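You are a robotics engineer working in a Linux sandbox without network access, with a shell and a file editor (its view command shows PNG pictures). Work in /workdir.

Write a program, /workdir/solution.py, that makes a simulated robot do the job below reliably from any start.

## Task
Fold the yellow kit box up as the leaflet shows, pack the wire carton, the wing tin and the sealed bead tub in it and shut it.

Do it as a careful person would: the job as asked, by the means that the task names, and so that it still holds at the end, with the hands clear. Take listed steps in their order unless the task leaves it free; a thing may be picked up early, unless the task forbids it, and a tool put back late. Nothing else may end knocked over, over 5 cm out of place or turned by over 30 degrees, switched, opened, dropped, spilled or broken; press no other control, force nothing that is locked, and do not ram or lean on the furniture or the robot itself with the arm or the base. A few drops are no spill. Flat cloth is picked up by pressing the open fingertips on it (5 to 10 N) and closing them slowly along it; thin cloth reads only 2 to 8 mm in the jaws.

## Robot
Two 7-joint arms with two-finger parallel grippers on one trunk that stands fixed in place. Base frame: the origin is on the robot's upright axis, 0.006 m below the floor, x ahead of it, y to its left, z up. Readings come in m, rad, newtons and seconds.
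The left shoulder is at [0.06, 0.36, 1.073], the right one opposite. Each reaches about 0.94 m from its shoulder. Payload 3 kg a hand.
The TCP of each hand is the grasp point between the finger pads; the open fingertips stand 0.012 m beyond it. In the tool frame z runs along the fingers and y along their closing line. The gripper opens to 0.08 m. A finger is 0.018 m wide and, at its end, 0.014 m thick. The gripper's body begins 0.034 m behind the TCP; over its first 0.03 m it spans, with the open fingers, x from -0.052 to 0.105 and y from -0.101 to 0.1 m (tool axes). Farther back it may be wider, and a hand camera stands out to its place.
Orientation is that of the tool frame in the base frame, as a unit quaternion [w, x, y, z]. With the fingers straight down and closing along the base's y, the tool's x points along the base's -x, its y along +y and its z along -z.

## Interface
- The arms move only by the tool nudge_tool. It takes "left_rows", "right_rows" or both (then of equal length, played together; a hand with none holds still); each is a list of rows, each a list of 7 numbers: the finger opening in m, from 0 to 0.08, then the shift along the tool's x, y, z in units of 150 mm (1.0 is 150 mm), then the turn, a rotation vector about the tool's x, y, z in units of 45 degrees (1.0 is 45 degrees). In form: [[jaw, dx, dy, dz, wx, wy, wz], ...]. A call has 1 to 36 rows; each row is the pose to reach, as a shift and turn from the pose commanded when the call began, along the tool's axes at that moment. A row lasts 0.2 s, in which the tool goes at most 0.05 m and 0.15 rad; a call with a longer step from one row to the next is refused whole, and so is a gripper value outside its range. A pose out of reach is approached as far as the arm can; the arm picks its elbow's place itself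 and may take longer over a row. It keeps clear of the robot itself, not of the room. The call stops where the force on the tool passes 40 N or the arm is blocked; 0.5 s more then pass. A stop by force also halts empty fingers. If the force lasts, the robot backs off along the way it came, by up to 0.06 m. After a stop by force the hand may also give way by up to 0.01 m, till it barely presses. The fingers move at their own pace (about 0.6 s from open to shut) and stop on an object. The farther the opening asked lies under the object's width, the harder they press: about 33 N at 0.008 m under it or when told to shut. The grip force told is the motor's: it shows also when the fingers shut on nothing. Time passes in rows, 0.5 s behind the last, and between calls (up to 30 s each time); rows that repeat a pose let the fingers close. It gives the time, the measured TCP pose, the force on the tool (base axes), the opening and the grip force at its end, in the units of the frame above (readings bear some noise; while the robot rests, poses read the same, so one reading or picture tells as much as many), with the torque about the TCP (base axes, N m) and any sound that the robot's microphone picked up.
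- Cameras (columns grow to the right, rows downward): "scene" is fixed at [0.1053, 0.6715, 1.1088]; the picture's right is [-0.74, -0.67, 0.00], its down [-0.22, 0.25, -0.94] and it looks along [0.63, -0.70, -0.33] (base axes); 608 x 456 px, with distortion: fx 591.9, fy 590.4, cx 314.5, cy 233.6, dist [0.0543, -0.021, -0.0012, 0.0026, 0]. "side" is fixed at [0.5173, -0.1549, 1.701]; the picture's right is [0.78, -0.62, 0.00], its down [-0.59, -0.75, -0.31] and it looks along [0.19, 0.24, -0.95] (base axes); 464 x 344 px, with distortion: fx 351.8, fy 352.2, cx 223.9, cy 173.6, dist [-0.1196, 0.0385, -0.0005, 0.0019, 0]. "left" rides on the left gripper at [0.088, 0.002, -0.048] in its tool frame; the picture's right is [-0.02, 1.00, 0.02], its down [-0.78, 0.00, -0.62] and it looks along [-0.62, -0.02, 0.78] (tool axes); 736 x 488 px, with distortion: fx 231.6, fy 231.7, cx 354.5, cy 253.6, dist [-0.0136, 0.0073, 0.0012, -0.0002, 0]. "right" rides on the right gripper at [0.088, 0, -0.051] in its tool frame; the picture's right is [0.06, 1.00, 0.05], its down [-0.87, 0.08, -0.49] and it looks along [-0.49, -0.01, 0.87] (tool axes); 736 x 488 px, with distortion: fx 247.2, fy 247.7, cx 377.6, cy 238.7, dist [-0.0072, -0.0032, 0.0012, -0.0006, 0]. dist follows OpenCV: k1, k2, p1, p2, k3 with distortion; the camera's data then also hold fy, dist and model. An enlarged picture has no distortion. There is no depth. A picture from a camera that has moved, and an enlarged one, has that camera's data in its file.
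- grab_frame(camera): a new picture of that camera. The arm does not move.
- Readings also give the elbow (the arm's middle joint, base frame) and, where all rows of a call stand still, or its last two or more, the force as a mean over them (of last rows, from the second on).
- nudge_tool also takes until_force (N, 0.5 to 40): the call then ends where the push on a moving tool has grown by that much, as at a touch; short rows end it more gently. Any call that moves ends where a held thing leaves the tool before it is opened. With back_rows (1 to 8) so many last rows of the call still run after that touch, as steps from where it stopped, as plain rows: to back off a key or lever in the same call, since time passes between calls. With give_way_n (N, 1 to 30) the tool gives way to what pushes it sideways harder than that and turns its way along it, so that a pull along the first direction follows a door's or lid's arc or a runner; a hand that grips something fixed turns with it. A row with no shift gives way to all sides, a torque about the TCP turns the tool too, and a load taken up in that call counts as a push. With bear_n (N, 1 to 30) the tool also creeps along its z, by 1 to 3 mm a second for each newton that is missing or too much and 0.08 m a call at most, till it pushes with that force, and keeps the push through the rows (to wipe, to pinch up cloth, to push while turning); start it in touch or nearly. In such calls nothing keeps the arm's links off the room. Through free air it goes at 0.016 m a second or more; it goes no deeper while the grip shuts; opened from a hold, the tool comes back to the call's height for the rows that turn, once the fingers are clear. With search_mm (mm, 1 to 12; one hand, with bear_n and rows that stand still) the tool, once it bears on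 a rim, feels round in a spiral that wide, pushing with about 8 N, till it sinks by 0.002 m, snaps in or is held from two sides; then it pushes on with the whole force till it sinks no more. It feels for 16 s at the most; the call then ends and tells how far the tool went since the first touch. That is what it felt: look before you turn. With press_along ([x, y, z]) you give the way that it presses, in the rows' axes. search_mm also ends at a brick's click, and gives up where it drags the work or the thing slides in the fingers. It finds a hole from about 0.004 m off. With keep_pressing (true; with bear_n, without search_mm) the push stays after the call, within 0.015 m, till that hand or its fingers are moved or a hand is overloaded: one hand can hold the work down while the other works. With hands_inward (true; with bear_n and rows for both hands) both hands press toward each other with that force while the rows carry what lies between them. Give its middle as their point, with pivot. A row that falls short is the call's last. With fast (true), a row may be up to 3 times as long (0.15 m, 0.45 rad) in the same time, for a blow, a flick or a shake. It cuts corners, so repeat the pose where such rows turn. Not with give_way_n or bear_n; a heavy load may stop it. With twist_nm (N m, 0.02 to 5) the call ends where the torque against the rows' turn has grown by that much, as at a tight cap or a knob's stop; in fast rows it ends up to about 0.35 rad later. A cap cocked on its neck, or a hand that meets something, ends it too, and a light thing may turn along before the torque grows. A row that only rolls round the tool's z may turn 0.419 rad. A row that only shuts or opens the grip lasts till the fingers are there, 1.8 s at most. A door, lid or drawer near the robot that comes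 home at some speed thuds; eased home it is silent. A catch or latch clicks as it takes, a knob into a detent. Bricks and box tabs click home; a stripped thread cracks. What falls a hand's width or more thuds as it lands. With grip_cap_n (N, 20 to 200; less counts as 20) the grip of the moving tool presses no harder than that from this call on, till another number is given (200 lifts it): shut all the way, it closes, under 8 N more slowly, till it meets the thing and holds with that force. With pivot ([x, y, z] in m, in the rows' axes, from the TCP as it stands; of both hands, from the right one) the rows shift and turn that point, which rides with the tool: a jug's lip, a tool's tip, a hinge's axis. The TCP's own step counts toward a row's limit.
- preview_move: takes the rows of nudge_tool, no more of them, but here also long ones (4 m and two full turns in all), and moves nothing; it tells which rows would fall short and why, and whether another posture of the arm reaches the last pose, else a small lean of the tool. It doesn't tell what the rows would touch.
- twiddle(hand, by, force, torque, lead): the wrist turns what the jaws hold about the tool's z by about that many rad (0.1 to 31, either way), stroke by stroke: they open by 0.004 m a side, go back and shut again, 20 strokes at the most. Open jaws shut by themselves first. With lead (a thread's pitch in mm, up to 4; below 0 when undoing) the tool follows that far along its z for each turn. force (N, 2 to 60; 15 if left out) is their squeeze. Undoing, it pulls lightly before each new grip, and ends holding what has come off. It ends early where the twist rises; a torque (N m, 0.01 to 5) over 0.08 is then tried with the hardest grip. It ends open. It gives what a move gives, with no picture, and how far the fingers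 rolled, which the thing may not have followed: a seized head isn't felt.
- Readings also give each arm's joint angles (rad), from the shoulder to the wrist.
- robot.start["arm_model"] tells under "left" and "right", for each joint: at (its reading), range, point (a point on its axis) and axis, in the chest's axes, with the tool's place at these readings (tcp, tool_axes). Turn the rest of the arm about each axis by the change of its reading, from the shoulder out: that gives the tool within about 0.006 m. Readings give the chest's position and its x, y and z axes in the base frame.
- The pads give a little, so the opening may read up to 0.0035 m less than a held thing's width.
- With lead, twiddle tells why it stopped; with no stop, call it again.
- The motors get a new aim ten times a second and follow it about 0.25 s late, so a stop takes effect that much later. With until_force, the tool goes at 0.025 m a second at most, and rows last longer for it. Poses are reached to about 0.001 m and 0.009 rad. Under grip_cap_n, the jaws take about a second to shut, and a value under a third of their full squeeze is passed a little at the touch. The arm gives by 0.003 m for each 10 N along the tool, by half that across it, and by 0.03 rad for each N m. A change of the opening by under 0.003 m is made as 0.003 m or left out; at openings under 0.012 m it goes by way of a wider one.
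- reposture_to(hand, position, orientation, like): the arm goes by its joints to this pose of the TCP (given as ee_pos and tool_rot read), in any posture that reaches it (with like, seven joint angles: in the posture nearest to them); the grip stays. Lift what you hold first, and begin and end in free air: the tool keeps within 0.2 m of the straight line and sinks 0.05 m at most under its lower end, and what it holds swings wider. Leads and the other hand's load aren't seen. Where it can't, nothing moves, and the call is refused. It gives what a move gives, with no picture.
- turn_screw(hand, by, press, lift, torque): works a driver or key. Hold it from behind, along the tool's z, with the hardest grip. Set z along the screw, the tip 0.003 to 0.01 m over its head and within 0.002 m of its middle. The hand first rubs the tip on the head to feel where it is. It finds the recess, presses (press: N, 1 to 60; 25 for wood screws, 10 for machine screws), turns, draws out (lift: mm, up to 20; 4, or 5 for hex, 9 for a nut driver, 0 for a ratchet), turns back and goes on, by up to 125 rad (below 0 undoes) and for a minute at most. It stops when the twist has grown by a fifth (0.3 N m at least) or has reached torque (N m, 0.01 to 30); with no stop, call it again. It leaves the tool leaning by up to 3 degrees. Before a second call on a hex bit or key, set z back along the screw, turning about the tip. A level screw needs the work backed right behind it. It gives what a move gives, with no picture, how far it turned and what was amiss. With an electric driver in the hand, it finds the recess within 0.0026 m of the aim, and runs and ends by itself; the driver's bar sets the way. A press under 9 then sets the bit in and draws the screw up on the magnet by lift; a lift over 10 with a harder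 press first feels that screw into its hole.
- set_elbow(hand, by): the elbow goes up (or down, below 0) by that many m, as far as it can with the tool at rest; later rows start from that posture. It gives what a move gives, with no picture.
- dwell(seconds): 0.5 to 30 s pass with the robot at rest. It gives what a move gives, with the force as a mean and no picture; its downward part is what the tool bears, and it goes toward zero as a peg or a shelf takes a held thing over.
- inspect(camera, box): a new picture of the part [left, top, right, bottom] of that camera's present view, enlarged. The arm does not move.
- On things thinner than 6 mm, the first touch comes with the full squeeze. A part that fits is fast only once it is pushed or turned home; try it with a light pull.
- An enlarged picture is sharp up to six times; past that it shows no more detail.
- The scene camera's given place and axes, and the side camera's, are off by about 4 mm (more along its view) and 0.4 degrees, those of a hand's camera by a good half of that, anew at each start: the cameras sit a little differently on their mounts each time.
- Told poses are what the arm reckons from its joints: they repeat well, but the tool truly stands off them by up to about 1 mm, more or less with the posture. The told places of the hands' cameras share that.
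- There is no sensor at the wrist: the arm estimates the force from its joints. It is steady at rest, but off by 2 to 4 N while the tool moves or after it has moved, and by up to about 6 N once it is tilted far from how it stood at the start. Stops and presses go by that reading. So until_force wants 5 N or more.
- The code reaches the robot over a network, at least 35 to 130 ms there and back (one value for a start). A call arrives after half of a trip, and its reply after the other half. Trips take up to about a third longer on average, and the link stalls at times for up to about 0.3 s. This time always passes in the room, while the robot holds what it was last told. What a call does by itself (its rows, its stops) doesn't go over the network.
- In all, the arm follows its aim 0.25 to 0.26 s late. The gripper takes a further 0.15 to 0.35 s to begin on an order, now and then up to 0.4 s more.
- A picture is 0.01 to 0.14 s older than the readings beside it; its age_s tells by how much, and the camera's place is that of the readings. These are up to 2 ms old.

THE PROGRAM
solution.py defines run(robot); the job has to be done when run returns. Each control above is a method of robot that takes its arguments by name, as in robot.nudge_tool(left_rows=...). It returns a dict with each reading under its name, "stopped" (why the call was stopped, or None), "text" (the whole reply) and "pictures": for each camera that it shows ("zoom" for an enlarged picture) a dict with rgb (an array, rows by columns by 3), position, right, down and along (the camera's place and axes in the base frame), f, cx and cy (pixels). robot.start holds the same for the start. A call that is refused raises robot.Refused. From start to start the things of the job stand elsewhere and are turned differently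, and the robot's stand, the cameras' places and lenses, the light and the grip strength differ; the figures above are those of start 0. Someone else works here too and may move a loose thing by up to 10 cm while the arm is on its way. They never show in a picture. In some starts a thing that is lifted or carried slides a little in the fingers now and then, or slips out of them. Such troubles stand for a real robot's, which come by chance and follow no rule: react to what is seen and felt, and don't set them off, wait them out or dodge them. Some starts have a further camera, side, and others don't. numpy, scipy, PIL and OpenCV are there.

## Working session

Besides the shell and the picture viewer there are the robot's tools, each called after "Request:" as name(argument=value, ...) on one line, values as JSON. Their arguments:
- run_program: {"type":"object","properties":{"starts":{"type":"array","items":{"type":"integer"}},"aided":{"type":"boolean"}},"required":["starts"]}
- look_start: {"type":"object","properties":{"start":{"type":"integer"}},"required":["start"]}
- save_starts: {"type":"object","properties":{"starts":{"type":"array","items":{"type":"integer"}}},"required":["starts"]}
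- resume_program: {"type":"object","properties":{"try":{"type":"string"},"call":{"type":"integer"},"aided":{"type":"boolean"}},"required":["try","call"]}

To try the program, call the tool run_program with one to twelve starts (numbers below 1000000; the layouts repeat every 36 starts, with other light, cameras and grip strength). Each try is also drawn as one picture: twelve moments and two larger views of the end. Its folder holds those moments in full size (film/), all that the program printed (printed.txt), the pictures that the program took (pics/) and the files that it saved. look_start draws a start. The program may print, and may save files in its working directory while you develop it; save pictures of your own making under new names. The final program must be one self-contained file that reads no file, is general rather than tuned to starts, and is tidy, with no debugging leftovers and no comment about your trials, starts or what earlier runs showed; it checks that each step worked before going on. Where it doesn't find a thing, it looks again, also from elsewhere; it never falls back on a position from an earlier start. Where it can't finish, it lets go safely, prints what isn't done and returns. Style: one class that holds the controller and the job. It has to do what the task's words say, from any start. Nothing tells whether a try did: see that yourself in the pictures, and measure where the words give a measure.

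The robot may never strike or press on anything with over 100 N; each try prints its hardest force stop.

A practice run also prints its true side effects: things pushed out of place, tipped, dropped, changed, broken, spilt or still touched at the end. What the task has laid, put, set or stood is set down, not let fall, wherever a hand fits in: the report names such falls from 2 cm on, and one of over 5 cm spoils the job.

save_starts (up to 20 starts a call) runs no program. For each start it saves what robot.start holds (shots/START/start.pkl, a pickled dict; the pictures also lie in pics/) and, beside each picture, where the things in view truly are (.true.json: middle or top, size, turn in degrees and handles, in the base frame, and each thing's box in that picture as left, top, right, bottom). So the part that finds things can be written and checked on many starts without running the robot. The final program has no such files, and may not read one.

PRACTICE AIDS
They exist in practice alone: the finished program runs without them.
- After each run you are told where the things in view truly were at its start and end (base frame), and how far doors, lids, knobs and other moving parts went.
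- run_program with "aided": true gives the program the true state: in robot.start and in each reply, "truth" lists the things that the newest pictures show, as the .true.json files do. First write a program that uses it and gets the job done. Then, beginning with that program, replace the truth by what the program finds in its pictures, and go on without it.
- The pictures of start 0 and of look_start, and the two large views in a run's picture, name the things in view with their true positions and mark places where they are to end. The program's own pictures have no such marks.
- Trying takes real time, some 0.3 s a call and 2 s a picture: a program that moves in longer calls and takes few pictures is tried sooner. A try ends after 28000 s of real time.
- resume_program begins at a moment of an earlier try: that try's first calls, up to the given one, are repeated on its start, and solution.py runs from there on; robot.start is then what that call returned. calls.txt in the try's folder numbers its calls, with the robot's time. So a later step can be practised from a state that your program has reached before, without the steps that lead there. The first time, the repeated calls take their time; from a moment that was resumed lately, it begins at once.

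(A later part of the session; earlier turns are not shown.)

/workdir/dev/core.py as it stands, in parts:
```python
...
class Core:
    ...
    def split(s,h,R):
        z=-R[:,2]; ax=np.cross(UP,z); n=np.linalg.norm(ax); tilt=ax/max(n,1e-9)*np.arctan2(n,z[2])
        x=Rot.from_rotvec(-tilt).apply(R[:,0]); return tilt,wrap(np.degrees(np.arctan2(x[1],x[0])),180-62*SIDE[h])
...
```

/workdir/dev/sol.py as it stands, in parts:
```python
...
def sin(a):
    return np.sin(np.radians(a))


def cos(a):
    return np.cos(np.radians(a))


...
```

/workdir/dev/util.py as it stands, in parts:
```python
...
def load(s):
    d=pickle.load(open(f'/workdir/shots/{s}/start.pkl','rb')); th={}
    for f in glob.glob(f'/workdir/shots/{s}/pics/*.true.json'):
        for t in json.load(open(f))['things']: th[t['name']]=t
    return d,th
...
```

```bash
cd /workdir && sed -n 740,1040p dev/sol.py
```

```text
        self.jaws(RIGHT, 0)
        self.go(RIGHT, press(41), press(41), step=2)
        self.go(RIGHT, press(70))
        self.box['front'] = 89

    def raise_back(self):
        """Lifts the back wall by the lid's flap, then folds the flap. The flap keeps its spring: it holds the lid shut."""
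        self.bring(48, 27)
        self.park(LEFT)
        wall = lambda z: self.box_pose((-77, -36, z), aim(90, 27, -90), 30)
        self.grip(RIGHT, wall(65), wall(26))
        pose = lambda back, a=0, r=28, n=0, jaw=0: self.panel_pose('flap', a, (r, -3, n), 90, 0, jaw, back=back, lid=0)
        back = self.box['back']
        self.grip(LEFT, pose(back, 4, 65, -4, 30), pose(back, 4, 28, -2, 30))
        self.crease(LEFT, pose, back + 2, 90, 25, 12)
        self.go(LEFT, *(pose(25, a) for a in sweep(0, 96)), *(pose(25 + 27 * k, 96 - 46 * k) for k in sweep(0, 1, .15)))
        self.check_grip(LEFT)
        self.release(LEFT, 50)
        self.release(RIGHT)
        self.box.update(back=43, flap=48)

    def fold_wings(self):
        """Folds each wing nearly flat on the lid, so that it rests just past square and finds its way into the box."""
        self.find_clutter()
        self.bring_for_lid(150)

        def pose(hand, a, r=28, jaw=0, n=0):
            return self.panel_pose(f'{OTHER[hand]} wing', a, (r, -78 * SIGN[hand], n), -90 * SIGN[hand], 0, jaw,
                                   back=54, lid=0)

        def both(r, jaw, n=0, step=12):
            self.go_together({hand: [pose(hand, 0, r, jaw, n)] for hand in HANDS}, step)

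        for hand in HANDS:
            self.move(hand, pose(hand, 0, 75, 76, -12), .5 * (hand == RIGHT))
        both(28, 76, -12)
        both(28, 0)
        for hand in HANDS:
            self.check_grip(hand)
        for hand in HANDS:
            self.crease(hand, lambda a: pose(hand, a), 0, 102, 58, 4)
            self.jaws(hand, 40)
            self.go(hand, *(pose(hand, a, 65, 40) for a in sweep(58, 0, 15)), pose(hand, 0, 40, 40, -1))
            self.go(hand, pose(hand, 0, 2, 40, -1), step=6)
            self.go(hand, pose(hand, 0, 2, 30, 4))
            self.go(hand, pose(hand, 0, 0, 30, 8), pose(hand, 0, -4, 30, 11), pose(hand, 0, -16, 30, 11), step=6)
            for r, jaw, n in ((-16, 22, 8), (-20, 15, 5), (-29, 15, 6)):
                self.go(hand, pose(hand, 0, r, jaw, n), step=4)
        self.wait(15)
        both(-17, 15, 6, 4)
        both(-17, 28, 11)
        both(-17, 70, 12)
        both(50, 70, 12)
        self.box.update({'left wing': 97, 'right wing': 97})

    def bring_for_lid(self, room=0):
        self.bring(max(70, 615 - self.bench(0, self.lane(room))[0]), 66 - self.edge_yaw, room)

    # Packing

    def slot(self, width, length):
        """Where the next thing goes in the box and the camera's bearing there. Its width lies between the fingers."""
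        if len(self.packed) < 2:
            return 45 - width / 2, 30 if self.packed else -27, 270
        return length / 2 - 61, -4, 180

    def height_map(self, view, thing):
        """The function that tells, for points near a thing, how high whatever else stands there may be."""
        shapes = {}
        for other, (middle, angle, sides) in self.things.items():
            corners = vec(*product((-.5, .5), (-.5, .5), (0, 1))) * (*sides + 12, THING_HEIGHT)
            shapes[other] = cv2.convexHull(np.int32(project(view, middle + corners @ rz(angle).T)))
        rows, columns = np.indices(view.seen.shape)
        clutter = occupied(view) & (self.on_bench(view.corner + np.dstack([columns, rows, 0 * rows]))[..., 0] > 10)
        clutter[cv2.dilate(silhouette(view, self.box), np.ones((17, 17))) > 0] = 0
        for shape in shapes.values():
            cv2.fillConvexPoly(clutter, shape, 0)
        clutter = cv2.morphologyEx(clutter, cv2.MORPH_CLOSE, np.ones((21, 21)))
        heights = np.maximum(THING_HEIGHT * clutter, CLUTTER_HEIGHT * cv2.erode(clutter, np.ones((11, 11))))
        for other in set(shapes) - {thing}:
            cv2.fillConvexPoly(heights, shapes[other], THING_HEIGHT)
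        for slab in slabs(self.box):
            corners = np.int32(slab.reshape(-1, 3) - view.corner)
            panel = cv2.fillConvexPoly(0 * heights, cv2.convexHull(corners[:, :2].copy()), int(corners[:, 2].max()))
            heights = np.maximum(heights, cv2.dilate(panel, np.ones((5, 5))))
        return lambda points: heights[tuple(np.int32(points - view.corner).T[1::-1])]

    def clash(self, hand, pose, height):
        """The cost of how far a pose is out of reach and how deep the hand would lie in what stands near."""
        fingers = [(side, end * (pose.jaw / 2 + thick), z) for side in (-9, 9) for end in (-1, 1)
                   for thick, z in ((0, 7), (7, 7), (14, 7), (20, -8), (26, -23))]
        hull = pose.p + np.r_[HAND_HULL, fingers] @ pose.R.T
        depth, far = self.box['z'] + 1 + height(hull) - hull[:, 2], max(0, self.overreach(hand, pose))
        return 10 * np.maximum(depth, 0).sum() + (5 + far) * far + 1000 * self.in_bench(pose)

    def best_grip(self, thing, place, height):
        """The least leant grip that is in reach, here and in the box, keeps the hand clear and was not tried yet."""
        _, turn, size = self.things[thing]
        plans = []
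        for hand, k, lean, toward in product(HANDS, range(12), range(0, 30, 4), range(0, 360, 30)):
            camera = turn + 30 * k
            if (k % 3 and thing != TUB or abs(lean * sin(toward)) > 8.5 or toward and not lean
                    or abs(wrap(camera - 180 - 60 * SIGN[hand])) > 140):
                continue
            length, width = np.roll(size, k // 3)
            R = aim(camera, lean, camera + toward)
            pose = Pose(place + (10 + lean / 8) * UP - R @ (0, 0, 7), R, min(80, width + 16))
            x, y, heading = self.slot(width, length)
            cost = self.clash(hand, pose, height) + 10 * max(0, self.overreach(hand, self.box_pose((x, y, 8), aim(heading))))
            cost += lean + 2 * abs(lean * sin(toward)) + abs(wrap(camera - heading - self.box['yaw'])) / 60
            cost += 3 * (hand == LEFT) + 30 * sum(norm(old.p - pose.p) < 15 and norm(old.R - R) < .6 for old in self.tried)
            plans.append(Plan(cost, hand, pose, (x, y, heading), None))
        return min(plans, key=lambda plan: plan.cost)

    def slides(self, thing, height):
        """The ways to slide a thing under the shut fingers, over free bench, to where it is best gripped."""
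        place, turn, size = self.things[thing]
        foot = place + vec(*product((-.45, 0, .45), (-.45, 0, .45), [0])) * (*size, 0) @ rz(turn).T
        strokes = (rz(heading) @ (50, 0, 0) for heading in range(0, 360, 20))
        free = [(self.best_grip(thing, place + .8 * stroke, height).cost, stroke) for stroke in strokes
                if not height(np.linspace(foot, foot + stroke, 6)[1:]).any() and self.on_bench(place + stroke)[0] > 50]
        ways = product(HANDS, range(-135, 136, 15), range(0, 51, 5), range(130, 221, 10))
        for (cost, stroke), (hand, camera, lean, toward) in product(sorted(free, key=lambda entry: entry[0])[:1], ways):
            R = aim(180 + 60 * SIGN[hand] + camera, lean, toward)
            lowest = (*np.clip(-20 * R[2, :2], -1, 1) * (8, 12), 12)
            pose = Pose(place - stroke / 10 + 13 * UP - R @ lowest, R, 0)
            clash = max(self.clash(hand, pose._replace(p=pose.p + part * stroke), height) for part in (0, .5, 1))
            yield Plan(SLIDE_COST + min(cost, 100) + clash + lean / 2 + abs(camera) / 60 + 10 * (hand == LEFT), hand, pose, None, stroke)

    def hover(self, thing):
        """Brings a hand just over a thing and sees that it is still there. A thing that is hemmed in is slid out first."""
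        before = np.inf
        for _ in range(7):
            self.find_things([thing], self.things[thing][0])
            place = self.things[thing][0]
            height = self.height_map(plan_view(self.picture_over(RIGHT, place + 200 * UP, 270), place, 220), thing)
            grip = self.best_grip(thing, place, height)
            slides = self.slides(thing, height) if grip.cost > SLIDE_COST else ()
            _, hand, pose, slot, stroke = min([grip, *slides], key=lambda plan: plan.cost)
            if self.clash(hand, pose, height) > 600:
                raise Setback(f'no hand can get at the {thing}')
            self.tried.append(pose)
            self.park(OTHER[hand])
            self.move(hand, pose._replace(p=pose.p + 58 * UP))
            if norm(self.spot_things(self.picture(hand), place, 100).get(thing, [before])[0] - place) < 9:
                if slot:
                    return hand, pose, slot
                self.go(hand, self.shifted(hand, -44))
                if self.go(hand, pose, pose, step=1.5, until_force=5):
                    self.go(hand, self.pose[hand]._replace(p=self.pose[hand].p + stroke - UP), step=6)
                self.go(hand, self.shifted(hand, 40))
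            before = place
        raise Setback(f'the {thing} does not stay in place')

    def carry(self, hand, thing, *path):
        """Moves a held thing and feels that it is still there. If it is gone, it is to be looked for under the hand."""
        for pose in path:
            while self.go(hand, pose, step=20):
                self.things[thing] = (vec(*self.pose[hand].p[:2], self.box['z']), *self.things[thing][1:])
                self.go(hand, *[self.pose[hand]] * 6)
                self.check_grip(hand, 28, 62)

    def pack(self, thing):
        self.bring_for_lid()
        hand, pose, (x, y, heading) = self.hover(thing)
        if self.go(hand, pose, until_force=10) and self.pose[hand].p[2] > pose.p[2] + 5:
            raise Setback(f'the fingers met something at the {thing}')
        self.jaws(hand, 0, squeeze=20)
        self.check_grip(hand, 28, 62)
        width, droop = self.opening(hand), 28 * norm(pose.R[:2, 2])
        over = lambda z: self.box_pose((x, y, z), aim(heading))
        lifted, above = self.shifted(hand, 58 + droop), over(64 + droop)
        first, last = (wrap(bearing(p.R[:, 0]), 180 + 60 * SIGN[hand]) for p in (pose, above))
        path = [Pose(lifted.p, aim(a), 0) for a in sweep(first, last, 60)]
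        path += [Pose(p, above.R, 0) for p in np.linspace(lifted.p, above.p, 4)[1:-1]]
        try:
            self.carry(hand, thing, lifted, *(self.eased(hand, p) for p in path), above, over(28 + droop))
        except Setback:
            if self.opening(hand) > 28:
                self.go(hand, self.shifted(hand, lifted.p[2] - self.pose[hand].p[2]), lifted, pose, step=15)
            raise
        self.go(hand, over(7), step=3, until_force=9)
        self.things[thing] = (self.at(x, y), *self.things[thing][1:])
        self.check_grip(hand, 28, 62)
        self.jaws(hand, width + 7)
        self.go(hand, self.shifted(hand, 60), step=12)
        self.packed.append(thing)

    # Shutting

    def lid_point(self, panel, r, n, **bends):
        """Box y and z of a point of the lid or the flap, with the back wall upright unless told otherwise."""
        p, R = frame(panel, {**self.box, 'x': 0, 'y': 0, 'z': 0, 'yaw': 0, 'back': 90, **bends})
        return (p + R @ (r, 0, n))[1:]

    def shut(self):
        if self.box['back'] + self.box['lid'] < 160:
            self.swing_lid()
            self.tuck_flap()
        self.press_lid()

    def swing_lid(self):
        """The left hand swings the lid over until its wings are in. The right one holds the box down as long as it can."""
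        self.bring_for_lid(238)
        self.park(LEFT)
        thumb = lambda z: self.box_pose((-68, -35, z), ry(-70) @ aim(0), tool=(-9, 0, 12))
        self.move(RIGHT, thumb(58))
        self.go(RIGHT, thumb(35), step=2.5)

        def rod(back, lid, x=45, r=95):
            gap = 1.5 + 9 * abs(cos(back + lid)) + 18 * abs(sin(back + lid))
            return self.box_pose((x, *self.lid_point('lid', r, -gap, back=back, lid=lid)), ry(80) @ aim(180))

        self.move(LEFT, rod(35, 0, 110))
        self.go(LEFT, *(rod(a, 0) for a in sweep(35, 90, 5)), *(rod(90, a) for a in sweep(0, 50, 4)), step=15)
        self.go(RIGHT, self.shifted(RIGHT, 12), self.shifted(RIGHT, 12, 50))
        self.go(LEFT, rod(90, 55, r=92), rod(90, 60, r=90), rod(90, 64, r=88), step=4)
        self.box.update(back=50, lid=37)

    def tuck_flap(self):
        """One finger bends the flap in while the other bears on the lid. The left hand backs the box meanwhile."""
        def straddle(lid, flap, dy=0, dz=0):
            lean = np.degrees(np.arcsin((21 * sin(flap) - 1.5 * cos(flap) + 1.5) / 38)) + lid - 90
            y, z = self.lid_point('flap', 21, -1.5, lid=lid, flap=flap)
            return self.box_pose((-25, y + dy, z + dz), rx(lean) @ ry(-22) @ aim(180), 38, (8, -19, 12))

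        self.move(RIGHT, straddle(66, 50, 0, 25))
        self.go(RIGHT, straddle(66, 50), step=5)
        self.go(LEFT, self.shifted(LEFT, 12), self.shifted(LEFT, 12, 70))
        backing = lambda y, x=-15: self.box_pose((x, y, 36), rx(-18) @ ry(30) @ aim(90), tool=(-9, 0, 12))
        self.park(LEFT)
        self.move(LEFT, backing(125, 60))
        self.go(LEFT, backing(95))
        self.go(LEFT, backing(73), step=5)
        self.go(RIGHT, *(straddle(66, a) for a in range(50, 106, 5)), *(straddle(a, 105) for a in range(66, 78)),
                straddle(77, 105), straddle(77, 105, -7, 1), step=4)
        self.go(LEFT, backing(95), backing(125, 60))
        self.park(LEFT)
        self.box.update(back=86, lid=81, flap=90)

    def press_lid(self):
        press = lambda z: self.box_pose((-25, -31, z), rx(-10) @ ry(-22) @ aim(180), 38, (8, 19, 12))
        if norm(self.pose[RIGHT].p - press(75).p) > 60:
            self.park(LEFT)
            self.move(RIGHT, press(95))
        self.go(RIGHT, press(72), step=4)
        self.go(RIGHT, press(WALL + 1), step=2)
        self.wait(15)
        self.go(RIGHT, press(80), step=8)
        self.box.update(back=87, lid=94, flap=86)

    # The job

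    def steps(self):
        """Each step's name, action, the panels to measure after it, and the test that it is done."""
        box = lambda *panels: min(self.box[panel] for panel in panels)
        for side in sorted(HANDS, key=lambda wall: self.at(SIGN[wall], 0)[0]):
            yield f'raise the {side} side', lambda: self.raise_side(side), HANDS, lambda: box(side) > 55
        for side in HANDS:
            ears = f'{side} front ear', f'{side} back ear'
            yield f'fold the {side} ears in', lambda: self.fold_ears(side), HANDS + ears, lambda: box(*ears) > 60
        yield 'raise the front wall', self.raise_front, HANDS + ('front',), lambda: box('front') > 35
        yield 'roll the inner wall over', self.roll_front, ('front',), lambda: box('front', 'top') > 76
        yield 'click the tabs home', self.lock_front, (), lambda: self.clicks > 1
        yield 'raise the back wall', self.raise_back, ('back', 'flap'), lambda: box('back', 'flap') > 25
        for thing in sorted(THINGS, key=lambda name: self.things[name][0][0]):
            yield f'pack the {thing}', lambda: self.pack(thing), ('back',), lambda: thing in self.packed
        wings = 'left wing', 'right wing'
        yield 'fold the wings in', self.fold_wings, ('back', 'flap') + wings, lambda: box(*wings) > 80
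        yield 'shut the lid', self.shut, ('back', 'lid', 'flap'), lambda: box('back') + box('lid') > 176

    def work(self):
        name = 'find the box and the things'
        try:
            self.survey()
            for name, act, panels, done in self.steps():
                self.attempt(name, act, panels, done)
        except Setback as setback:
            self.let_go()
            print(f'Not done: {name}, and all after it ({setback}).')

    def attempt(self, name, act, panels, done):
        reason = 'it did not hold'
        for _ in range(3):
            if done():
                return
            try:
                act()
            except Setback as setback:
                reason = setback
                self.let_go()
            self.look(*panels)
        if not done():
            raise Setback(reason)


def run(robot):
    BoxPacker(robot).work()
```

```bash
cd /workdir && cat dev/F dev/A dev/B; cat dev/probe.py; ls
```

```text
#!/bin/bash
awk -v a=$2 -v b=$3 '$1>=a&&$1<=b' /workdir/runs/$1/${4:-full}.txt | sed -E 's/stopped in row ([0-9]+) \([a-z]+ hand\): /row \1 /; s/the force on the tool //; s/; the commanded.*//; s/\(the readings.*//; s/logged:[0-9]+ //' | cut -c1-150
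#!/bin/bash
/workdir/dev/S "$@" | grep -v -E 'click, click|pack:[0-9]+ go . F[0-9] .* touch|^== |^  x=' | cut -c1-200
#!/usr/bin/env python3
"""B [truth] [stop=NAME] [state=RUN:N]"""
import sys,glob,base64
o=dict(a.split('=') if '=' in a else (a,1) for a in sys.argv[1:])
src=open('/workdir/dev/sol.py').read()+open('/workdir/dev/probe.py').read()
st='None'
if 'state' in o:
    r,n=o['state'].split(':'); n=int(n); m=max(k for f in glob.glob(f'/workdir/runs/{r}/state_*.pkl') if (k:=int(f.split('_')[-1][:-4]))<=n)
    import pickle; d=pickle.load(open(f'/workdir/runs/{r}/state_{m}.pkl','rb'))
    if m<n: d={**d,**pickle.load(open(f'/workdir/runs/{r}/look_{n:03d}.pkl','rb'))['after'],'n':n}
    if 'box' in o: d['box'].update(eval('{%s}'%o['box']))
    st='pickle.loads(base64.b64decode(%r))'%base64.b64encode(pickle.dumps(d))
open('/workdir/solution.py','w').write(src+f"USE_TRUTH = {'truth' in o}\nSTOP = {o.get('stop')!r}\nSTATE = {st}\n"+(open('/workdir/dev/extra.py').read() if 'extra' in o else ''))


import sys, pickle, base64, traceback, time
NAMES = {'left side': 'left', 'right side': 'right', 'front wall': 'front', 'wall top': 'top', 'inner wall': 'inner',
         'back wall': 'back', 'lid flap': 'flap', 'left lid wing': 'left wing', 'right lid wing': 'right wing'}
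SHORT = lambda n: ''.join(w[0] for w in n.split()) if ' ' in n else n[:2]
KEEP = 'pose', 'mount', 'box', 'edge', 'edge_yaw', 'things', 'packed', 'clicks', 'clutter', 'tint', 'last_seen'
def log(*a, f='log.txt'):
    with open(f, 'a') as o: print(*a, file=o)
class Done(Exception): pass
class Probe(BoxPacker):
    def __init__(s, robot):
        s.n = 0; s.true = {}; s.items = {}; s.shots = []; s.told = {}
        if STATE: robot.start.setdefault('arm_model', STATE['model'])
        super().__init__(robot); s.take(robot.start)
    def take(s, r):
        for t in r.get('truth') or []:
            n = t['name']
            if n == 'yellow kit box': s.true.update(x=1e3*t['centre'][0], y=1e3*t['centre'][1], z=1e3*t['foot_top_z'][0], yaw=t['yaw'], tilt=t['tilt'])
            elif 'now' in t: s.true[NAMES.get(n[15:], n[15:])] = t['now']
            else: s.items[n] = t
    def changes(s):
        out = [f'{SHORT(k)}={v:.0f}' for k, v in s.true.items() if abs(v - s.told.get(k, 0)) > 2.5]
        s.told.update({k: v for k, v in s.true.items() if abs(v - s.told.get(k, 0)) > 2.5}); return ' '.join(out)
    def call(s, c, **k):
        f = sys._getframe(1); chain = []
        while f.f_code.co_name not in ('attempt', 'work', 'run'): chain.append(f'{f.f_code.co_name}:{f.f_lineno}'); f = f.f_back
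        chain = [x for x in chain if not x.startswith(('<', 'go_together', 'logged'))][::-1]
        s.n += 1
        try: r = super().call(c, **k)
        except Setback as e: log(s.n, *chain[:2], e); raise
        s.take(r); hs = [h for h in HANDS if h + '_rows' in k or k.get('hand') == h]
        extra = [l[:130] for l in r['text'].split('\n') if 'heard' in l or 'reach' in l]
        line = f"{s.n} {chain[0]} {chain[1].split(':')[0] if chain[1:] else ''} " + ' '.join(
            f"{h[0]} F{norm(r[h + '_contact_force']):.0f} o{1e3*r[h + '_opening']:.1f}" + f" g{r[h + '_finger_force']:.0f}" * (r[h + '_finger_force'] > 3 and r[h + '_opening'] > .001) + (f" e{norm(s.measured(h)[0] - s.pose[h].p):.0f}" if c == 'nudge_tool' else '') for h in hs)
        line += ' ' + (r['stopped'] or '')[:110] + ' '.join(extra)
        log(line, s.changes(), f='full.txt')
        log(s.n, *[(h, np.round(r[h + '_joint angles'], 2).tolist(), np.round(s.measured(h)[0]).tolist(), r[h + '_contact_force']) for h in hs], f='q.txt')
        if r['stopped'] or extra or any(norm(r[h + '_contact_force']) > 25 for h in hs): log(' !', line)
        return r
    def picture(s, hand):
        p = super().picture(hand); s.shots.append({k: v for k, v in p.items() if k != 'rgb'} | {'png': cv2.imencode('.png', p['rgb'])[1]}); return p
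    def state(s): return {k: [tuple(s.pose[h]) for h in HANDS] if k == 'pose' else v for k, v in vars(s).items() if k in KEEP} | {'model': s.robot.start['arm_model']}
    def record(s, kind, before, args):
        pickle.dump(dict(before=before, args=args, shots=s.shots, true=dict(s.true), items=dict(s.items), after=s.state()), open(f'{kind}_{s.n:03d}.pkl', 'wb'))
    def look(s, *free, **k):
        s.shots = []; before = pickle.loads(pickle.dumps(s.state())); t = time.process_time()
        try: return super().look(*free, **k)
        finally:
            s.record('look', before, (free, k)); T = s.true
            if T:
                log(f" {s.n} look {s.box['x']:.0f},{s.box['y']:.0f},{s.box['yaw']:.0f} err", *[f"{wrap(s.box[a] - T[a]):.1f}" for a in ('x', 'y', 'yaw', 'z')[:4 if 'z' in free or k else 3]],
                    *[f"{SHORT(p)}={s.box[p]:.0f}/{T[p]:.0f}" for p in PANELS if p in T and (p in free or abs(s.box[p] - T[p]) > 12)])
                if USE_TRUTH: s.box.update({a: T[a] for a in ('x', 'y', 'yaw', *free) if a in T and a != 'z'})
            else: log(f" {s.n} look {s.box['x']:.0f},{s.box['y']:.0f},{s.box['yaw']:.0f}", *[f"{SHORT(p)}={s.box[p]:.0f}" for p in free])
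    def spot_things(s, picture, *a):
        found = super().spot_things(picture, *a); s.shots = s.shots[-1:]; s.record('spot', s.state(), a); out = []
        for t, (p, turn, size) in found.items():
            o = s.items.get(t) or s.items.get('sealed ' + t)
            out.append(f"{t[5:]} {np.round(p[:2] - 1e3*vec(*o['centre'][:2]), 1)} {wrap(turn - o['yaw'], 0, 90):.0f} {np.round(np.sort(size) - 1e3*np.sort(o['size'][:2]))}" if o else f'{t[5:]} {p[:2].round()}')
        log(f' {s.n} spot', *out); return found
    def survey(s):
        if STATE:
            vars(s).update({k: STATE[k] for k in KEEP if k in STATE}); s.pose = {h: Pose(*p) for h, p in zip(HANDS, STATE['pose'])}; s.n = STATE['n']; s.packed = list(s.packed); s.last_seen = dict(s.box)
        else:
            super().survey(); log(f' edge {s.edge:.0f} {s.edge_yaw:.1f} mount {s.mount[LEFT].round(1)} lane {s.bench(0, s.lane())[:2].round()}')
    def attempt(s, name, act, *a):
        if STATE and STATE.get('name') not in (None, name): return
        if STATE: STATE['name'] = None
        pickle.dump(s.state() | {'n': s.n, 'name': name}, open(f'state_{s.n}.pkl', 'wb'))
        if STOP and STOP in name: raise Done
        log(f"== {s.n} t={s.reading['time']:.0f} {name}")
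        def logged():
            try: act()
            except Setback as e: log(' SETBACK', s.n, [f'{f.name}:{f.lineno}' for f in traceback.extract_tb(e.__traceback__)[1:] if f.name != '<lambda>'][:2], str(e)[:100]); raise
        super().attempt(name, logged, *a)
def run(robot):
    p = Probe(robot)
    try: p.work()
    except Done: pass
    except Exception: log(traceback.format_exc()[-900:])
    log('END', p.n, f"t={p.reading['time']:.0f}")
    for c in ('scene', 'side'):
        if c in robot.start['pictures'] or STATE: p.take(robot.grab_frame(camera=c))
    p.told = {}; log(' ', p.changes())
dev
pics
runs
shots
solution.py
start0
```

```bash
cd /workdir && dev/F 080_start149 490 600; tail -8 runs/080_start149/log.txt; echo; dev/F 080_start148 480 600; tail -12 runs/080_start148/log.txt
```

```text
490 fold_wings:787 go l F1 o13.9 e1  
491 fold_wings:787 go l F2 o13.8 e1  
492 fold_wings:780 crease r F2 o2.9 g36 e1  lw=102
493 fold_wings:780 crease   
494 fold_wings:780 crease r F4 o2.9 g36 e1  lw=58
495 fold_wings:781 jaws r F3 o39.8 e1  
496 fold_wings:782 go r F1 o39.8 e1  
497 fold_wings:783 go r F4 o40.0 e3  ya=62 ba=50 lw=100 rw=164
498 fold_wings:784 go r F3 o30.2 e2  
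499 fold_wings:785 go r F4 o30.2 e3  x=621 y=28 ya=66 lw=129
500 fold_wings:787 go r F4 o20.4 e2  lw=140
501 fold_wings:787 go r F3 o14.0 e3 row 2 the held thing left the tool
502 fold_wings:787 go r F2 o14.0 g3 e2  
503 fold_wings:787 go r F5 o14.0 e2  lw=159
504 fold_wings:788 wait   
505 fold_wings:789 both l F4 o13.9 e1 r F4 o14.2 e1  x=624 y=35 lw=147
506 fold_wings:790 both l F1 o28.1 e3 r F2 o28.3 e1  lw=120 rw=137
507 fold_wings:791 both l F2 o69.9 e2 r F2 o69.7 e0  ba=43 lw=96 rw=98
508 fold_wings:792 both l F2 o69.9 e2 r F3 o69.7 e1  
509 look:1085 look r F2 o69.7 e1  
510 look:1085 look r F3 o69.7  
511 look:1085 look l F2 o69.9 e1  
512 look:1085 look l F1 o69.9  
513 look:1085 look l F1 o80.0 e1  
514 look:1085 look   
515 look:1085 look l F2 o80.0  
516 look:1085 look l F2 o80.0 e0  
517 look:1085 look   
518 shut:937 swing_lid l F2 o23.9 e0  
519 shut:937 swing_lid l F3 o23.9  
520 shut:937 swing_lid l F2 o23.9 e0  
521 shut:937 swing_lid l F3 o23.9 e0  
522 shut:937 swing_lid l F3 o2.9 g36 e1  
523 shut:937 swing_lid l F4 o2.9 g36 e1  x=627
524 shut:937 swing_lid l F2 o2.9 g36 e0  x=615 y=81 ba=40
525 shut:937 swing_lid l F2 o29.8 e0  
526 shut:937 swing_lid l F3 o29.8 e0  
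527 shut:937 swing_lid l F2 o29.8 e1  
528 shut:937 swing_lid l F4 o29.8  
529 shut:937 swing_lid l F4 o80.0 e0  
530 shut:937 swing_lid   
531 shut:937 swing_lid l F4 o80.0  
532 shut:937 swing_lid l F3 o80.0 e0  
533 shut:937 swing_lid   
534 shut:937 swing_lid l F3 o80.0  
535 shut:937 swing_lid r F1 o0.0 e0  
536 shut:937 swing_lid r F1 o0.0  
537 shut:937 swing_lid r F1 o0.0 e1  
538 shut:937 swing_lid r F18 o0.0 e8  
539 shut:937 swing_lid l F4 o0.0 e1  
540 shut:937 swing_lid l F3 o0.0  
541 shut:937 swing_lid l F2 o0.0 e1  
542 shut:937 swing_lid l F3 o0.0 e1  li=47
543 shut:937 swing_lid r F1 o0.0 e1  ba=91
544 shut:937 swing_lid l F3 o0.0 e1  li=60
545 shut:938 tuck_flap r F1 o38.0 e1  x=618
546 shut:938 tuck_flap r F2 o38.0  
547 shut:938 tuck_flap r F2 o38.0 e1  
548 shut:938 tuck_flap r F1 o38.0 e1  ya=63 li=66 fl=49
549 shut:938 tuck_flap l F3 o0.0 e1  
550 shut:938 tuck_flap l F3 o0.0 e1  
551 shut:938 tuck_flap l F2 o0.0  
552 shut:938 tuck_flap l F1 o0.0 e1  
553 shut:938 tuck_flap l F1 o0.0 e1  
554 shut:938 tuck_flap l F2 o0.0  
555 shut:938 tuck_flap l F2 o0.0 e0  
556 shut:938 tuck_flap l F2 o0.0 e1  
557 shut:938 tuck_flap l F2 o0.0 e1  
558 shut:938 tuck_flap r F1 o38.2 e1  x=621 lbe=89 ba=86 li=82 rbe=89 fl=91
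559 shut:938 tuck_flap l F3 o0.0 e0  
560 shut:938 tuck_flap l F2 o0.0 e1  
561 shut:938 tuck_flap l F1 o0.0  
562 shut:938 tuck_flap l F0 o0.0 e1  
563 shut:939 press_lid r F2 o38.0 e2  
564 shut:939 press_lid r F15 o38.0 e7  li=89
565 shut:939 press_lid   
566 shut:939 press_lid r F3 o38.0 e1  
567 look:1085 look r F2 o38.0 e1  
568 look:1085 look r F1 o38.0  
569 look:1085 look l F2 o0.0  
570 look:1085 look l F2 o80.0 e0  
571 look:1085 look   
572 look:1085 look l F3 o80.0  
573 look:1085 look l F3 o80.0 e0  
574 look:1085 look   
575 look:1085 look l F3 o80.0  
576 look:1085 look l F2 o80.0 e0  
577 look:1085 look l F2 o80.0 e0  
578 look:1085 look   
 ! 489 fold_wings:787 go l F2 o13.9 e2 stopped in row 2 (left hand): the held thing left the tool; the commanded pose is now the measured one
 ! 501 fold_wings:787 go r F3 o14.0 e3 stopped in row 2 (right hand): the held thing left the tool; the commanded pose is now the measured one
 517 look 627,36,66 err 0.9 -0.4 -0.2 ba=40/41 fl=46/45 lw=94/96 rw=97/98
== 517 t=1007 shut the lid
 533 look 615,82,66 err 0.4 -0.4 0.4
 578 look 620,80,62 err 0.4 0.1 0.6 ba=87/87 li=90/89 fl=86/89
END 578 t=1140
  x=620 y=80 z=738 ya=61 lbe=89 le=90 ba=87 lw=95 li=89 lfe=90 rbe=89 fr=89 ri=89 to=83 rfe=90 rw=97 in=96 fl=89

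480 fold_wings:787 go l F6 o20.5 e1  rw=145
481 fold_wings:787 go l F6 o14.3 e3 row 2 the held thing left the tool
482 fold_wings:787 go l F8 o14.3 e2  
483 fold_wings:787 go l F9 o14.3 e2  rw=162
484 fold_wings:780 crease r F2 o2.8 g35 e3  lw=101
485 fold_wings:780 crease   
486 fold_wings:780 crease r F4 o2.8 g35 e1  lw=58
487 fold_wings:781 jaws r F4 o39.7 e1  y=26
488 fold_wings:782 go r F9 o39.7 e2  
489 fold_wings:783 go r F13 o40.0 e3  ya=63 lw=97
490 fold_wings:784 go r F11 o30.1 e3  x=638
491 fold_wings:785 go r F11 o30.1 e4  x=643 y=32 ya=67 lw=128
492 fold_wings:787 go r F11 o22.0 e2  lw=139
493 fold_wings:787 go r F13 o15.2 e3  lw=152
494 fold_wings:787 go r F12 o15.2 e3  lw=160
495 fold_wings:788 wait   
496 fold_wings:789 both l F6 o14.3 e0 r F8 o15.5 e2  y=35 lw=141
497 fold_wings:790 both l F6 o19.2 g4 e1 r F9 o27.6 e2  x=647 y=41 lw=118 rw=153
498 fold_wings:791 both l F6 o70.1 e0 r F8 o69.4 e1  x=650 lw=96 li=0 ba=42 rw=98
499 fold_wings:792 both l F5 o70.1 e0 r F8 o69.4 e1  
500 look:1085 look r F8 o69.4 e2  
501 look:1085 look r F1 o69.4  
502 look:1085 look l F6 o70.1 e0  
503 look:1085 look l F2 o70.1  
504 look:1085 look l F1 o80.0 e0  
505 look:1085 look   
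506 look:1085 look l F2 o80.0  
507 look:1085 look l F2 o80.0 e0  
508 look:1085 look   
509 shut:937 swing_lid l F2 o23.9 e0  
510 shut:937 swing_lid l F2 o23.9  
511 shut:937 swing_lid l F2 o23.9 e1  
512 shut:937 swing_lid l F1 o23.9 e0  
513 shut:937 swing_lid l F1 o2.8 g35 e0  
514 shut:937 swing_lid l F3 o2.8 g35 e0  
515 shut:937 swing_lid l F3 o2.8 g35 e1  x=632 y=32
516 shut:937 swing_lid l F2 o29.8 e1  
517 shut:937 swing_lid l F2 o29.8 e0  
518 shut:937 swing_lid l F1 o29.8 e0  
519 shut:937 swing_lid l F1 o29.8  
520 shut:937 swing_lid l F1 o80.0 e1  
521 shut:937 swing_lid   
522 shut:937 swing_lid l F2 o80.0  
523 shut:937 swing_lid l F2 o80.0 e0  
524 shut:937 swing_lid   
525 shut:937 swing_lid l F1 o80.0  
526 shut:937 swing_lid r F0 o0.0 e0  
527 shut:937 swing_lid r F6 o0.0  
528 shut:937 swing_lid r F7 o0.0 e1  
529 shut:937 swing_lid r F21 o0.0 e7  
530 shut:937 swing_lid l F2 o0.0 e1  
531 shut:937 swing_lid l F5 o0.0  
532 shut:937 swing_lid l F5 o0.0 e1  
533 shut:937 swing_lid l F5 o0.0 e1  li=47
534 shut:937 swing_lid r F7 o0.0 e1  ba=91
535 shut:937 swing_lid l F4 o0.0 e1  x=635 ya=64 li=60
536 shut:938 tuck_flap r F7 o38.1 e0  
537 shut:938 tuck_flap r F3 o38.1  
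538 shut:938 tuck_flap r F3 o38.1 e1  
539 shut:938 tuck_flap r F2 o38.1 e0  li=66 fl=52
540 shut:938 tuck_flap l F5 o0.0 e1  
541 shut:938 tuck_flap l F5 o0.0 e1  
542 shut:938 tuck_flap l F2 o0.0  x=632
543 shut:938 tuck_flap l F1 o0.0 e0  
544 shut:938 tuck_flap l F1 o0.0 e0  
545 shut:938 tuck_flap l F3 o0.0  
546 shut:938 tuck_flap l F1 o0.0 e1  
547 shut:938 tuck_flap l F2 o0.0 e0  fl=49
548 shut:938 tuck_flap l F3 o0.0 e0  
549 shut:938 tuck_flap r F2 o38.1 e1  x=637 ya=61 lbe=89 li=81 ba=86 fl=91 rbe=89
550 shut:938 tuck_flap l F2 o0.0 e1  
551 shut:938 tuck_flap l F2 o0.0 e1  
552 shut:938 tuck_flap l F2 o0.0  
553 shut:938 tuck_flap l F1 o0.0 e0  
554 shut:939 press_lid r F3 o38.1 e1  
555 shut:939 press_lid r F26 o38.1 e14  li=85
556 shut:939 press_lid   lw=130 li=92 fl=87
557 shut:939 press_lid r F3 o38.1 e1  
558 look:1085 look r F2 o38.1 e1  
559 look:1085 look r F1 o38.1  
560 look:1085 look l F1 o0.0  
561 look:1085 look l F3 o79.7 e0  
562 look:1085 look   
563 look:1085 look l F1 o79.7  
564 look:1085 look l F1 o79.7 e0  
565 look:1085 look   
566 look:1085 look l F1 o79.7  
567 look:1085 look l F1 o79.7 e0  
568 look:1085 look   
 ! 432 pack:921 go r F0 o36.6 g20 e6 stopped in row 9 (right hand): the force on the tool changed by as much as was asked; the commanded pose now l
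 442 look 633,44,66 err -0.8 -0.1 -0.4 ba=38/39
== 442 t=870 fold the wings in
 463 look 633,27,66 err -0.8 1.4 -0.0
 ! 481 fold_wings:787 go l F6 o14.3 e3 stopped in row 2 (left hand): the held thing left the tool; the commanded pose is now the measured one
 508 look 650,41,65 err 0.2 -0.1 -0.6 ba=38/41 fl=48/46 lw=92/96 rw=96/98
== 508 t=1008 shut the lid
 524 look 632,33,66 err 0.2 0.7 0.0
 ! 555 shut:939 press_lid r F26 o38.1 e14 
 568 look 636,31,61 err -0.3 0.7 0.2 ba=88/87 li=102/92 fl=86/87 lw=92/130
END 568 t=1140
  x=636 y=30 z=745 ya=61 lw=130 lbe=89 li=92 ba=87 le=91 fl=87 ri=89 rbe=90 fr=89 to=81 rfe=90 rw=97 lfe=90 in=98
```

```bash
cd /workdir && ls runs/080_start149 | grep -v -E 'look_|spot_' ; ls runs/080_start149/film; ls runs/080_start149/pics | tail; ls runs/080_start148/pics | tail; ls runs | tail -12
```

```text
calls.txt
film
film.png
full.txt
log.txt
pics
printed.txt
q.txt
solution.py
state_131.pkl
state_169.pkl
state_196.pkl
state_241.pkl
state_260.pkl
state_29.pkl
state_304.pkl
state_352.pkl
state_400.pkl
state_450.pkl
state_517.pkl
state_63.pkl
state_98.pkl
00_0s.png
01_45s.png
02_83s.png
03_137s.png
04_210s.png
05_303s.png
06_380s.png
07_529s.png
08_728s.png
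09_896s.png
10_1052s.png
11_1140s.png
625_left.json
625_left.png
628_left.json
628_left.png
632_left.json
632_left.png
633_scene.json
633_scene.png
634_side.json
634_side.png
614_left.json
614_left.png
617_left.json
617_left.png
620_left.json
620_left.png
621_scene.json
621_scene.png
622_side.json
622_side.png
075_start51
075_start52
078_start44
079_start42
080_start144
080_start146
080_start148
080_start149
080_start151
080_start153
080_start51
080_start52
```

```bash
cd /workdir && python3 -c "
from PIL import Image
fs=['runs/080_start149/pics/632_left.png','runs/080_start148/pics/620_left.png']
import glob
f3=sorted(glob.glob('runs/080_start146/pics/*_left.png'))[-1]
f4=sorted(glob.glob('runs/080_start144/pics/*_left.png'))[-1]
ims=[Image.open(f) for f in fs+[f3,f4]]
W=Image.new('RGB',(736*2,488*2))
for i,m in enumerate(ims): W.paste(m,(736*(i%2),488*(i//2)))
W.save('pics/m.png')
"; for r in 149 148 146 144 151 153 51 52; do echo $r; grep -E 'press_lid' runs/080_start$r/full.txt; tail -2 runs/080_start$r/log.txt; done
```

```text
149
563 shut:939 press_lid r F2 o38.0 e2  
564 shut:939 press_lid r F15 o38.0 e7  li=89
565 shut:939 press_lid   
566 shut:939 press_lid r F3 o38.0 e1  
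END 578 t=1140
  x=620 y=80 z=738 ya=61 lbe=89 le=90 ba=87 lw=95 li=89 lfe=90 rbe=89 fr=89 ri=89 to=83 rfe=90 rw=97 in=96 fl=89
148
554 shut:939 press_lid r F3 o38.1 e1  
555 shut:939 press_lid r F26 o38.1 e14  li=85
556 shut:939 press_lid   lw=130 li=92 fl=87
557 shut:939 press_lid r F3 o38.1 e1  
END 568 t=1140
  x=636 y=30 z=745 ya=61 lw=130 lbe=89 li=92 ba=87 le=91 fl=87 ri=89 rbe=90 fr=89 to=81 rfe=90 rw=97 lfe=90 in=98
146
526 shut:939 press_lid r F2 o38.0 e1  
527 shut:939 press_lid r F2 o38.0 e1  li=94 fl=86
528 shut:939 press_lid   
529 shut:939 press_lid r F1 o38.0 e0  
END 540 t=1089
  x=618 y=10 z=743 ya=62 lw=96 lbe=89 li=94 ba=87 fl=86 le=90 rw=94 ri=89 rbe=90 fr=89 to=82 rfe=90 lfe=90 in=97
144
532 shut:939 press_lid r F1 o38.1 e1  
533 shut:939 press_lid r F3 o37.9 e1  li=93 fl=87
534 shut:939 press_lid   
535 shut:939 press_lid r F2 o38.1 e0  
END 546 t=1132
  x=631 y=80 z=746 ya=61 li=93 ba=87 lw=96 fl=86 rw=97 lbe=89 rbe=90 ri=89 le=90 fr=89 to=81 rfe=90 lfe=90 in=98
151
623 shut:939 press_lid r F2 o38.1 e1  
624 shut:939 press_lid r F4 o37.8 e1  li=93 fl=87
625 shut:939 press_lid   
626 shut:939 press_lid r F1 o38.1 e0  
END 637 t=1296
  x=620 y=33 z=731 ya=61 lw=95 lbe=89 li=93 ba=87 fl=86 le=89 ri=89 rbe=89 fr=89 to=81 rfe=90 lfe=90 in=98 rw=96
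153
544 shut:939 press_lid r F2 o37.9 e0  
545 shut:939 press_lid r F5 o37.8 e1  li=93 fl=87 rw=94
546 shut:939 press_lid   
547 shut:939 press_lid r F2 o37.9 e1  
END 558 t=1109
  x=618 y=32 z=743 ya=61 lw=91 li=93 lbe=89 ba=87 le=90 ri=89 rbe=89 fr=89 to=82 rfe=90 lfe=90 in=98 fl=86 rw=94
51
573 shut:939 press_lid r F1 o37.9 e0  
574 shut:939 press_lid r F2 o37.6 e0  li=94 fl=86
575 shut:939 press_lid   
576 shut:939 press_lid r F2 o37.9 e1  
END 587 t=1195
  x=617 y=146 z=734 ya=61 lbe=89 lw=94 le=91 ba=87 li=94 fl=85 lfe=90 ri=90 rbe=89 fr=89 to=84 rw=96 rfe=90 in=95
52
525 shut:939 press_lid r F2 o38.1 e1  
526 shut:939 press_lid r F1 o37.8 e0  li=93 fl=86
527 shut:939 press_lid   
528 shut:939 press_lid r F2 o38.1 e1  
END 539 t=1113
  x=616 y=22 z=746 ya=61 lbe=89 lw=94 le=90 ba=87 ri=89 rbe=89 fr=89 li=94 to=83 lfe=90 rfe=90 in=96 rw=96 fl=86
```

View /workdir/pics/m.png

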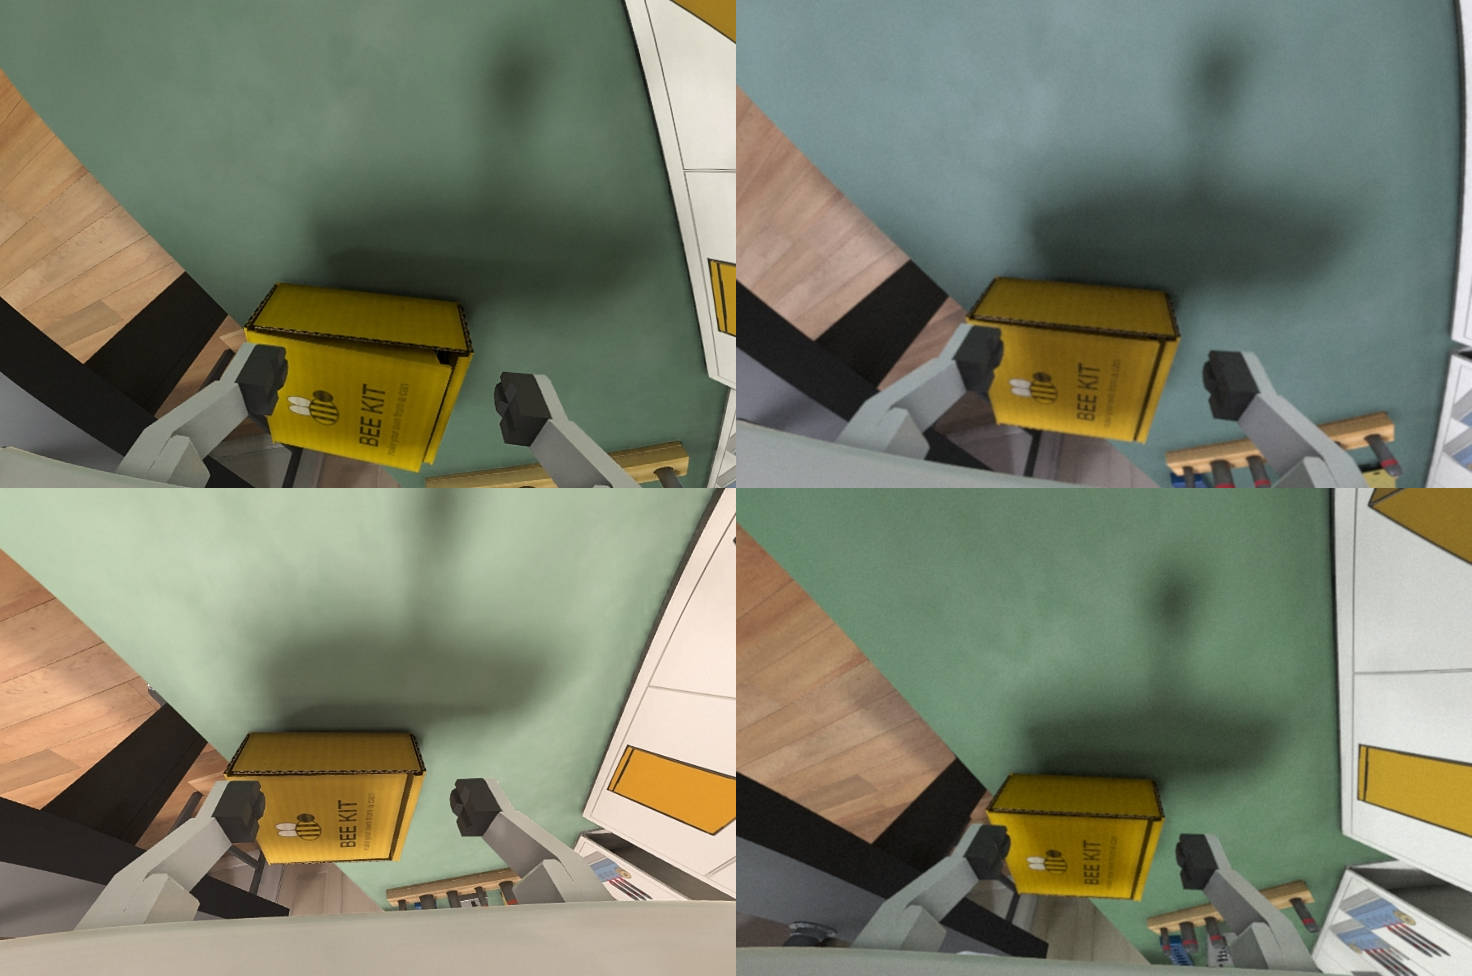

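```bash
cd /workdir && cat > dev/t30.py <<'EOF'
import sys,glob,pickle,numpy as np
def rz(a):
    a=np.radians(a); return np.array([[np.cos(a),-np.sin(a)],[np.sin(a),np.cos(a)]])
for run in sorted(glob.glob('/workdir/runs/'+sys.argv[1])):
    print(run.split('/')[-1]); last=None
    for f in sorted(glob.glob(run+'/look_*.pkl')):
        d=pickle.load(open(f,'rb')); T=d['true']; out=[]
        if not T or not d['after']['packed']: continue
        for t in d['after']['packed']:
            o=d['items'].get(t) or d['items'].get('sealed '+t)
            p=(1e3*np.array(o['centre'][:2])-[T['x'],T['y']])@rz(T['yaw'])
            s=1e3*np.array(o['size'][:2]); a=o['yaw']-T['yaw']
            if t=='bead tub': lo,hi=p-s[0]/2,p+s[0]/2
            else:
                c=np.array([[i*s[0]/2,j*s[1]/2] for i in(-1,1) for j in (-1,1)])@rz(a).T+p; lo,hi=c.min(0),c.max(0)
            out.append(f"{t[5:]} x{lo[0]:.0f}..{hi[0]:.0f} y{lo[1]:.0f}..{hi[1]:.0f}")
        s=' | '.join(out)
        if len(sys.argv)>2 or len(out)==3: print('  ',f[-7:-4],s)
EOF
python3 dev/t30.py '080_start14[89]' all; python3 dev/t30.py '080_start*'
```

```text
080_start148
   362 tub x5..44 y-43..-4
   394 tub x4..43 y-43..-4 | carton x-2..44 y11..57
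   442 tub x4..43 y-42..-3 | carton x-2..44 y11..57 | tin x-67..-13 y-21..16
   463 tub x5..44 y-43..-4 | carton x-1..45 y11..57 | tin x-66..-12 y-21..16
   508 tub x0..39 y-47..-8 | carton x-5..42 y6..53 | tin x-69..-13 y-28..11
   524 tub x1..40 y-48..-9 | carton x-5..42 y6..53 | tin x-68..-12 y-29..11
   568 tub x6..45 y-47..-8 | carton x-0..52 y5..58 | tin x-48..7 y-29..9
080_start149
   352 tin x7..44 y-55..-2
   368 tin x7..44 y-55..-2
   400 tin x7..44 y-55..-2 | carton x-2..44 y6..52
   416 tin x7..44 y-55..-2 | carton x-3..44 y7..53
   450 tin x7..44 y-55..-2 | carton x-3..44 y7..53 | tub x-61..-17 y-27..17
   471 tin x8..45 y-54..-1 | carton x-2..44 y7..53 | tub x-62..-18 y-26..18
   517 tin x3..42 y-61..-7 | carton x-5..42 y1..48 | tub x-60..-16 y-31..13
   533 tin x3..42 y-61..-7 | carton x-5..42 y1..48 | tub x-60..-16 y-31..13
   578 tin x5..43 y-60..-7 | carton x-4..42 y2..49 | tub x-60..-16 y-33..11
080_start144
   421 carton x-6..42 y-51..-3 | tub x2..44 y11..53 | tin x-68..-31 y-29..24
   442 carton x-6..42 y-51..-3 | tub x2..44 y11..53 | tin x-68..-31 y-29..24
   486 carton x-5..43 y-53..-5 | tub x2..44 y7..49 | tin x-66..-26 y-37..18
   502 carton x-5..43 y-53..-5 | tub x3..45 y6..48 | tin x-65..-24 y-38..18
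   546 carton x-5..44 y-54..-5 | tub x2..44 y7..49 | tin x-65..-24 y-39..17
080_start146
   431 tub x3..44 y-47..-6 | tin x8..46 y5..59 | carton x-60..-14 y-26..20
   480 tub x2..43 y-50..-9 | tin x7..46 y1..55 | carton x-58..-12 y-30..16
   496 tub x4..45 y-49..-8 | tin x8..47 y3..57 | carton x-58..-10 y-31..16
   540 tub x4..45 y-50..-9 | tin x9..47 y1..56 | carton x-57..-10 y-33..15
080_start148
   442 tub x4..43 y-42..-3 | carton x-2..44 y11..57 | tin x-67..-13 y-21..16
   463 tub x5..44 y-43..-4 | carton x-1..45 y11..57 | tin x-66..-12 y-21..16
   508 tub x0..39 y-47..-8 | carton x-5..42 y6..53 | tin x-69..-13 y-28..11
   524 tub x1..40 y-48..-9 | carton x-5..42 y6..53 | tin x-68..-12 y-29..11
   568 tub x6..45 y-47..-8 | carton x-0..52 y5..58 | tin x-48..7 y-29..9
080_start149
   450 tin x7..44 y-55..-2 | carton x-3..44 y7..53 | tub x-61..-17 y-27..17
   471 tin x8..45 y-54..-1 | carton x-2..44 y7..53 | tub x-62..-18 y-26..18
   517 tin x3..42 y-61..-7 | carton x-5..42 y1..48 | tub x-60..-16 y-31..13
   533 tin x3..42 y-61..-7 | carton x-5..42 y1..48 | tub x-60..-16 y-31..13
   578 tin x5..43 y-60..-7 | carton x-4..42 y2..49 | tub x-60..-16 y-33..11
080_start151
   512 tub x2..45 y-44..-1 | tin x-5..43 y18..51 | carton x-61..-15 y-24..22
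   533 tub x2..45 y-44..-1 | tin x-6..42 y19..52 | carton x-61..-15 y-24..22
   577 tub x-1..42 y-46..-3 | tin x-7..42 y15..49 | carton x-61..-15 y-27..19
   593 tub x0..43 y-46..-3 | tin x-7..42 y15..50 | carton x-61..-14 y-27..20
   637 tub x-1..42 y-47..-4 | tin x-8..41 y15..49 | carton x-62..-16 y-27..19
080_start153
   445 tin x-11..44 y-44..-6 | tub x4..44 y13..53 | carton x-61..-17 y-24..20
   498 tin x-9..46 y-46..-7 | tub x5..45 y11..51 | carton x-60..-14 y-29..18
   514 tin x-9..46 y-46..-7 | tub x5..45 y11..51 | carton x-59..-13 y-28..18
   558 tin x-9..47 y-46..-7 | tub x5..45 y11..51 | carton x-59..-12 y-29..17
080_start51
   461 tub x2..46 y-45..-1 | carton x-3..44 y10..57 | tin x-67..-28 y-30..26
   482 tub x2..46 y-45..-1 | carton x-3..44 y9..56 | tin x-65..-26 y-31..25
   527 tub x-2..42 y-50..-6 | carton x-5..43 y6..54 | tin x-67..-26 y-36..21
   543 tub x-1..43 y-50..-6 | carton x-5..43 y7..54 | tin x-66..-25 y-36..22
   587 tub x-0..44 y-51..-7 | carton x-5..42 y6..53 | tin x-65..-23 y-38..20
080_start52
   430 tub x4..46 y-47..-5 | tin x6..44 y2..58 | carton x-60..-14 y-28..18
   479 tub x2..44 y-48..-6 | tin x4..43 y-1..56 | carton x-60..-13 y-30..16
   495 tub x3..45 y-48..-6 | tin x5..44 y-1..56 | carton x-60..-13 y-31..16
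   539 tub x3..45 y-49..-7 | tin x5..44 y-1..56 | carton x-60..-13 y-32..15
```

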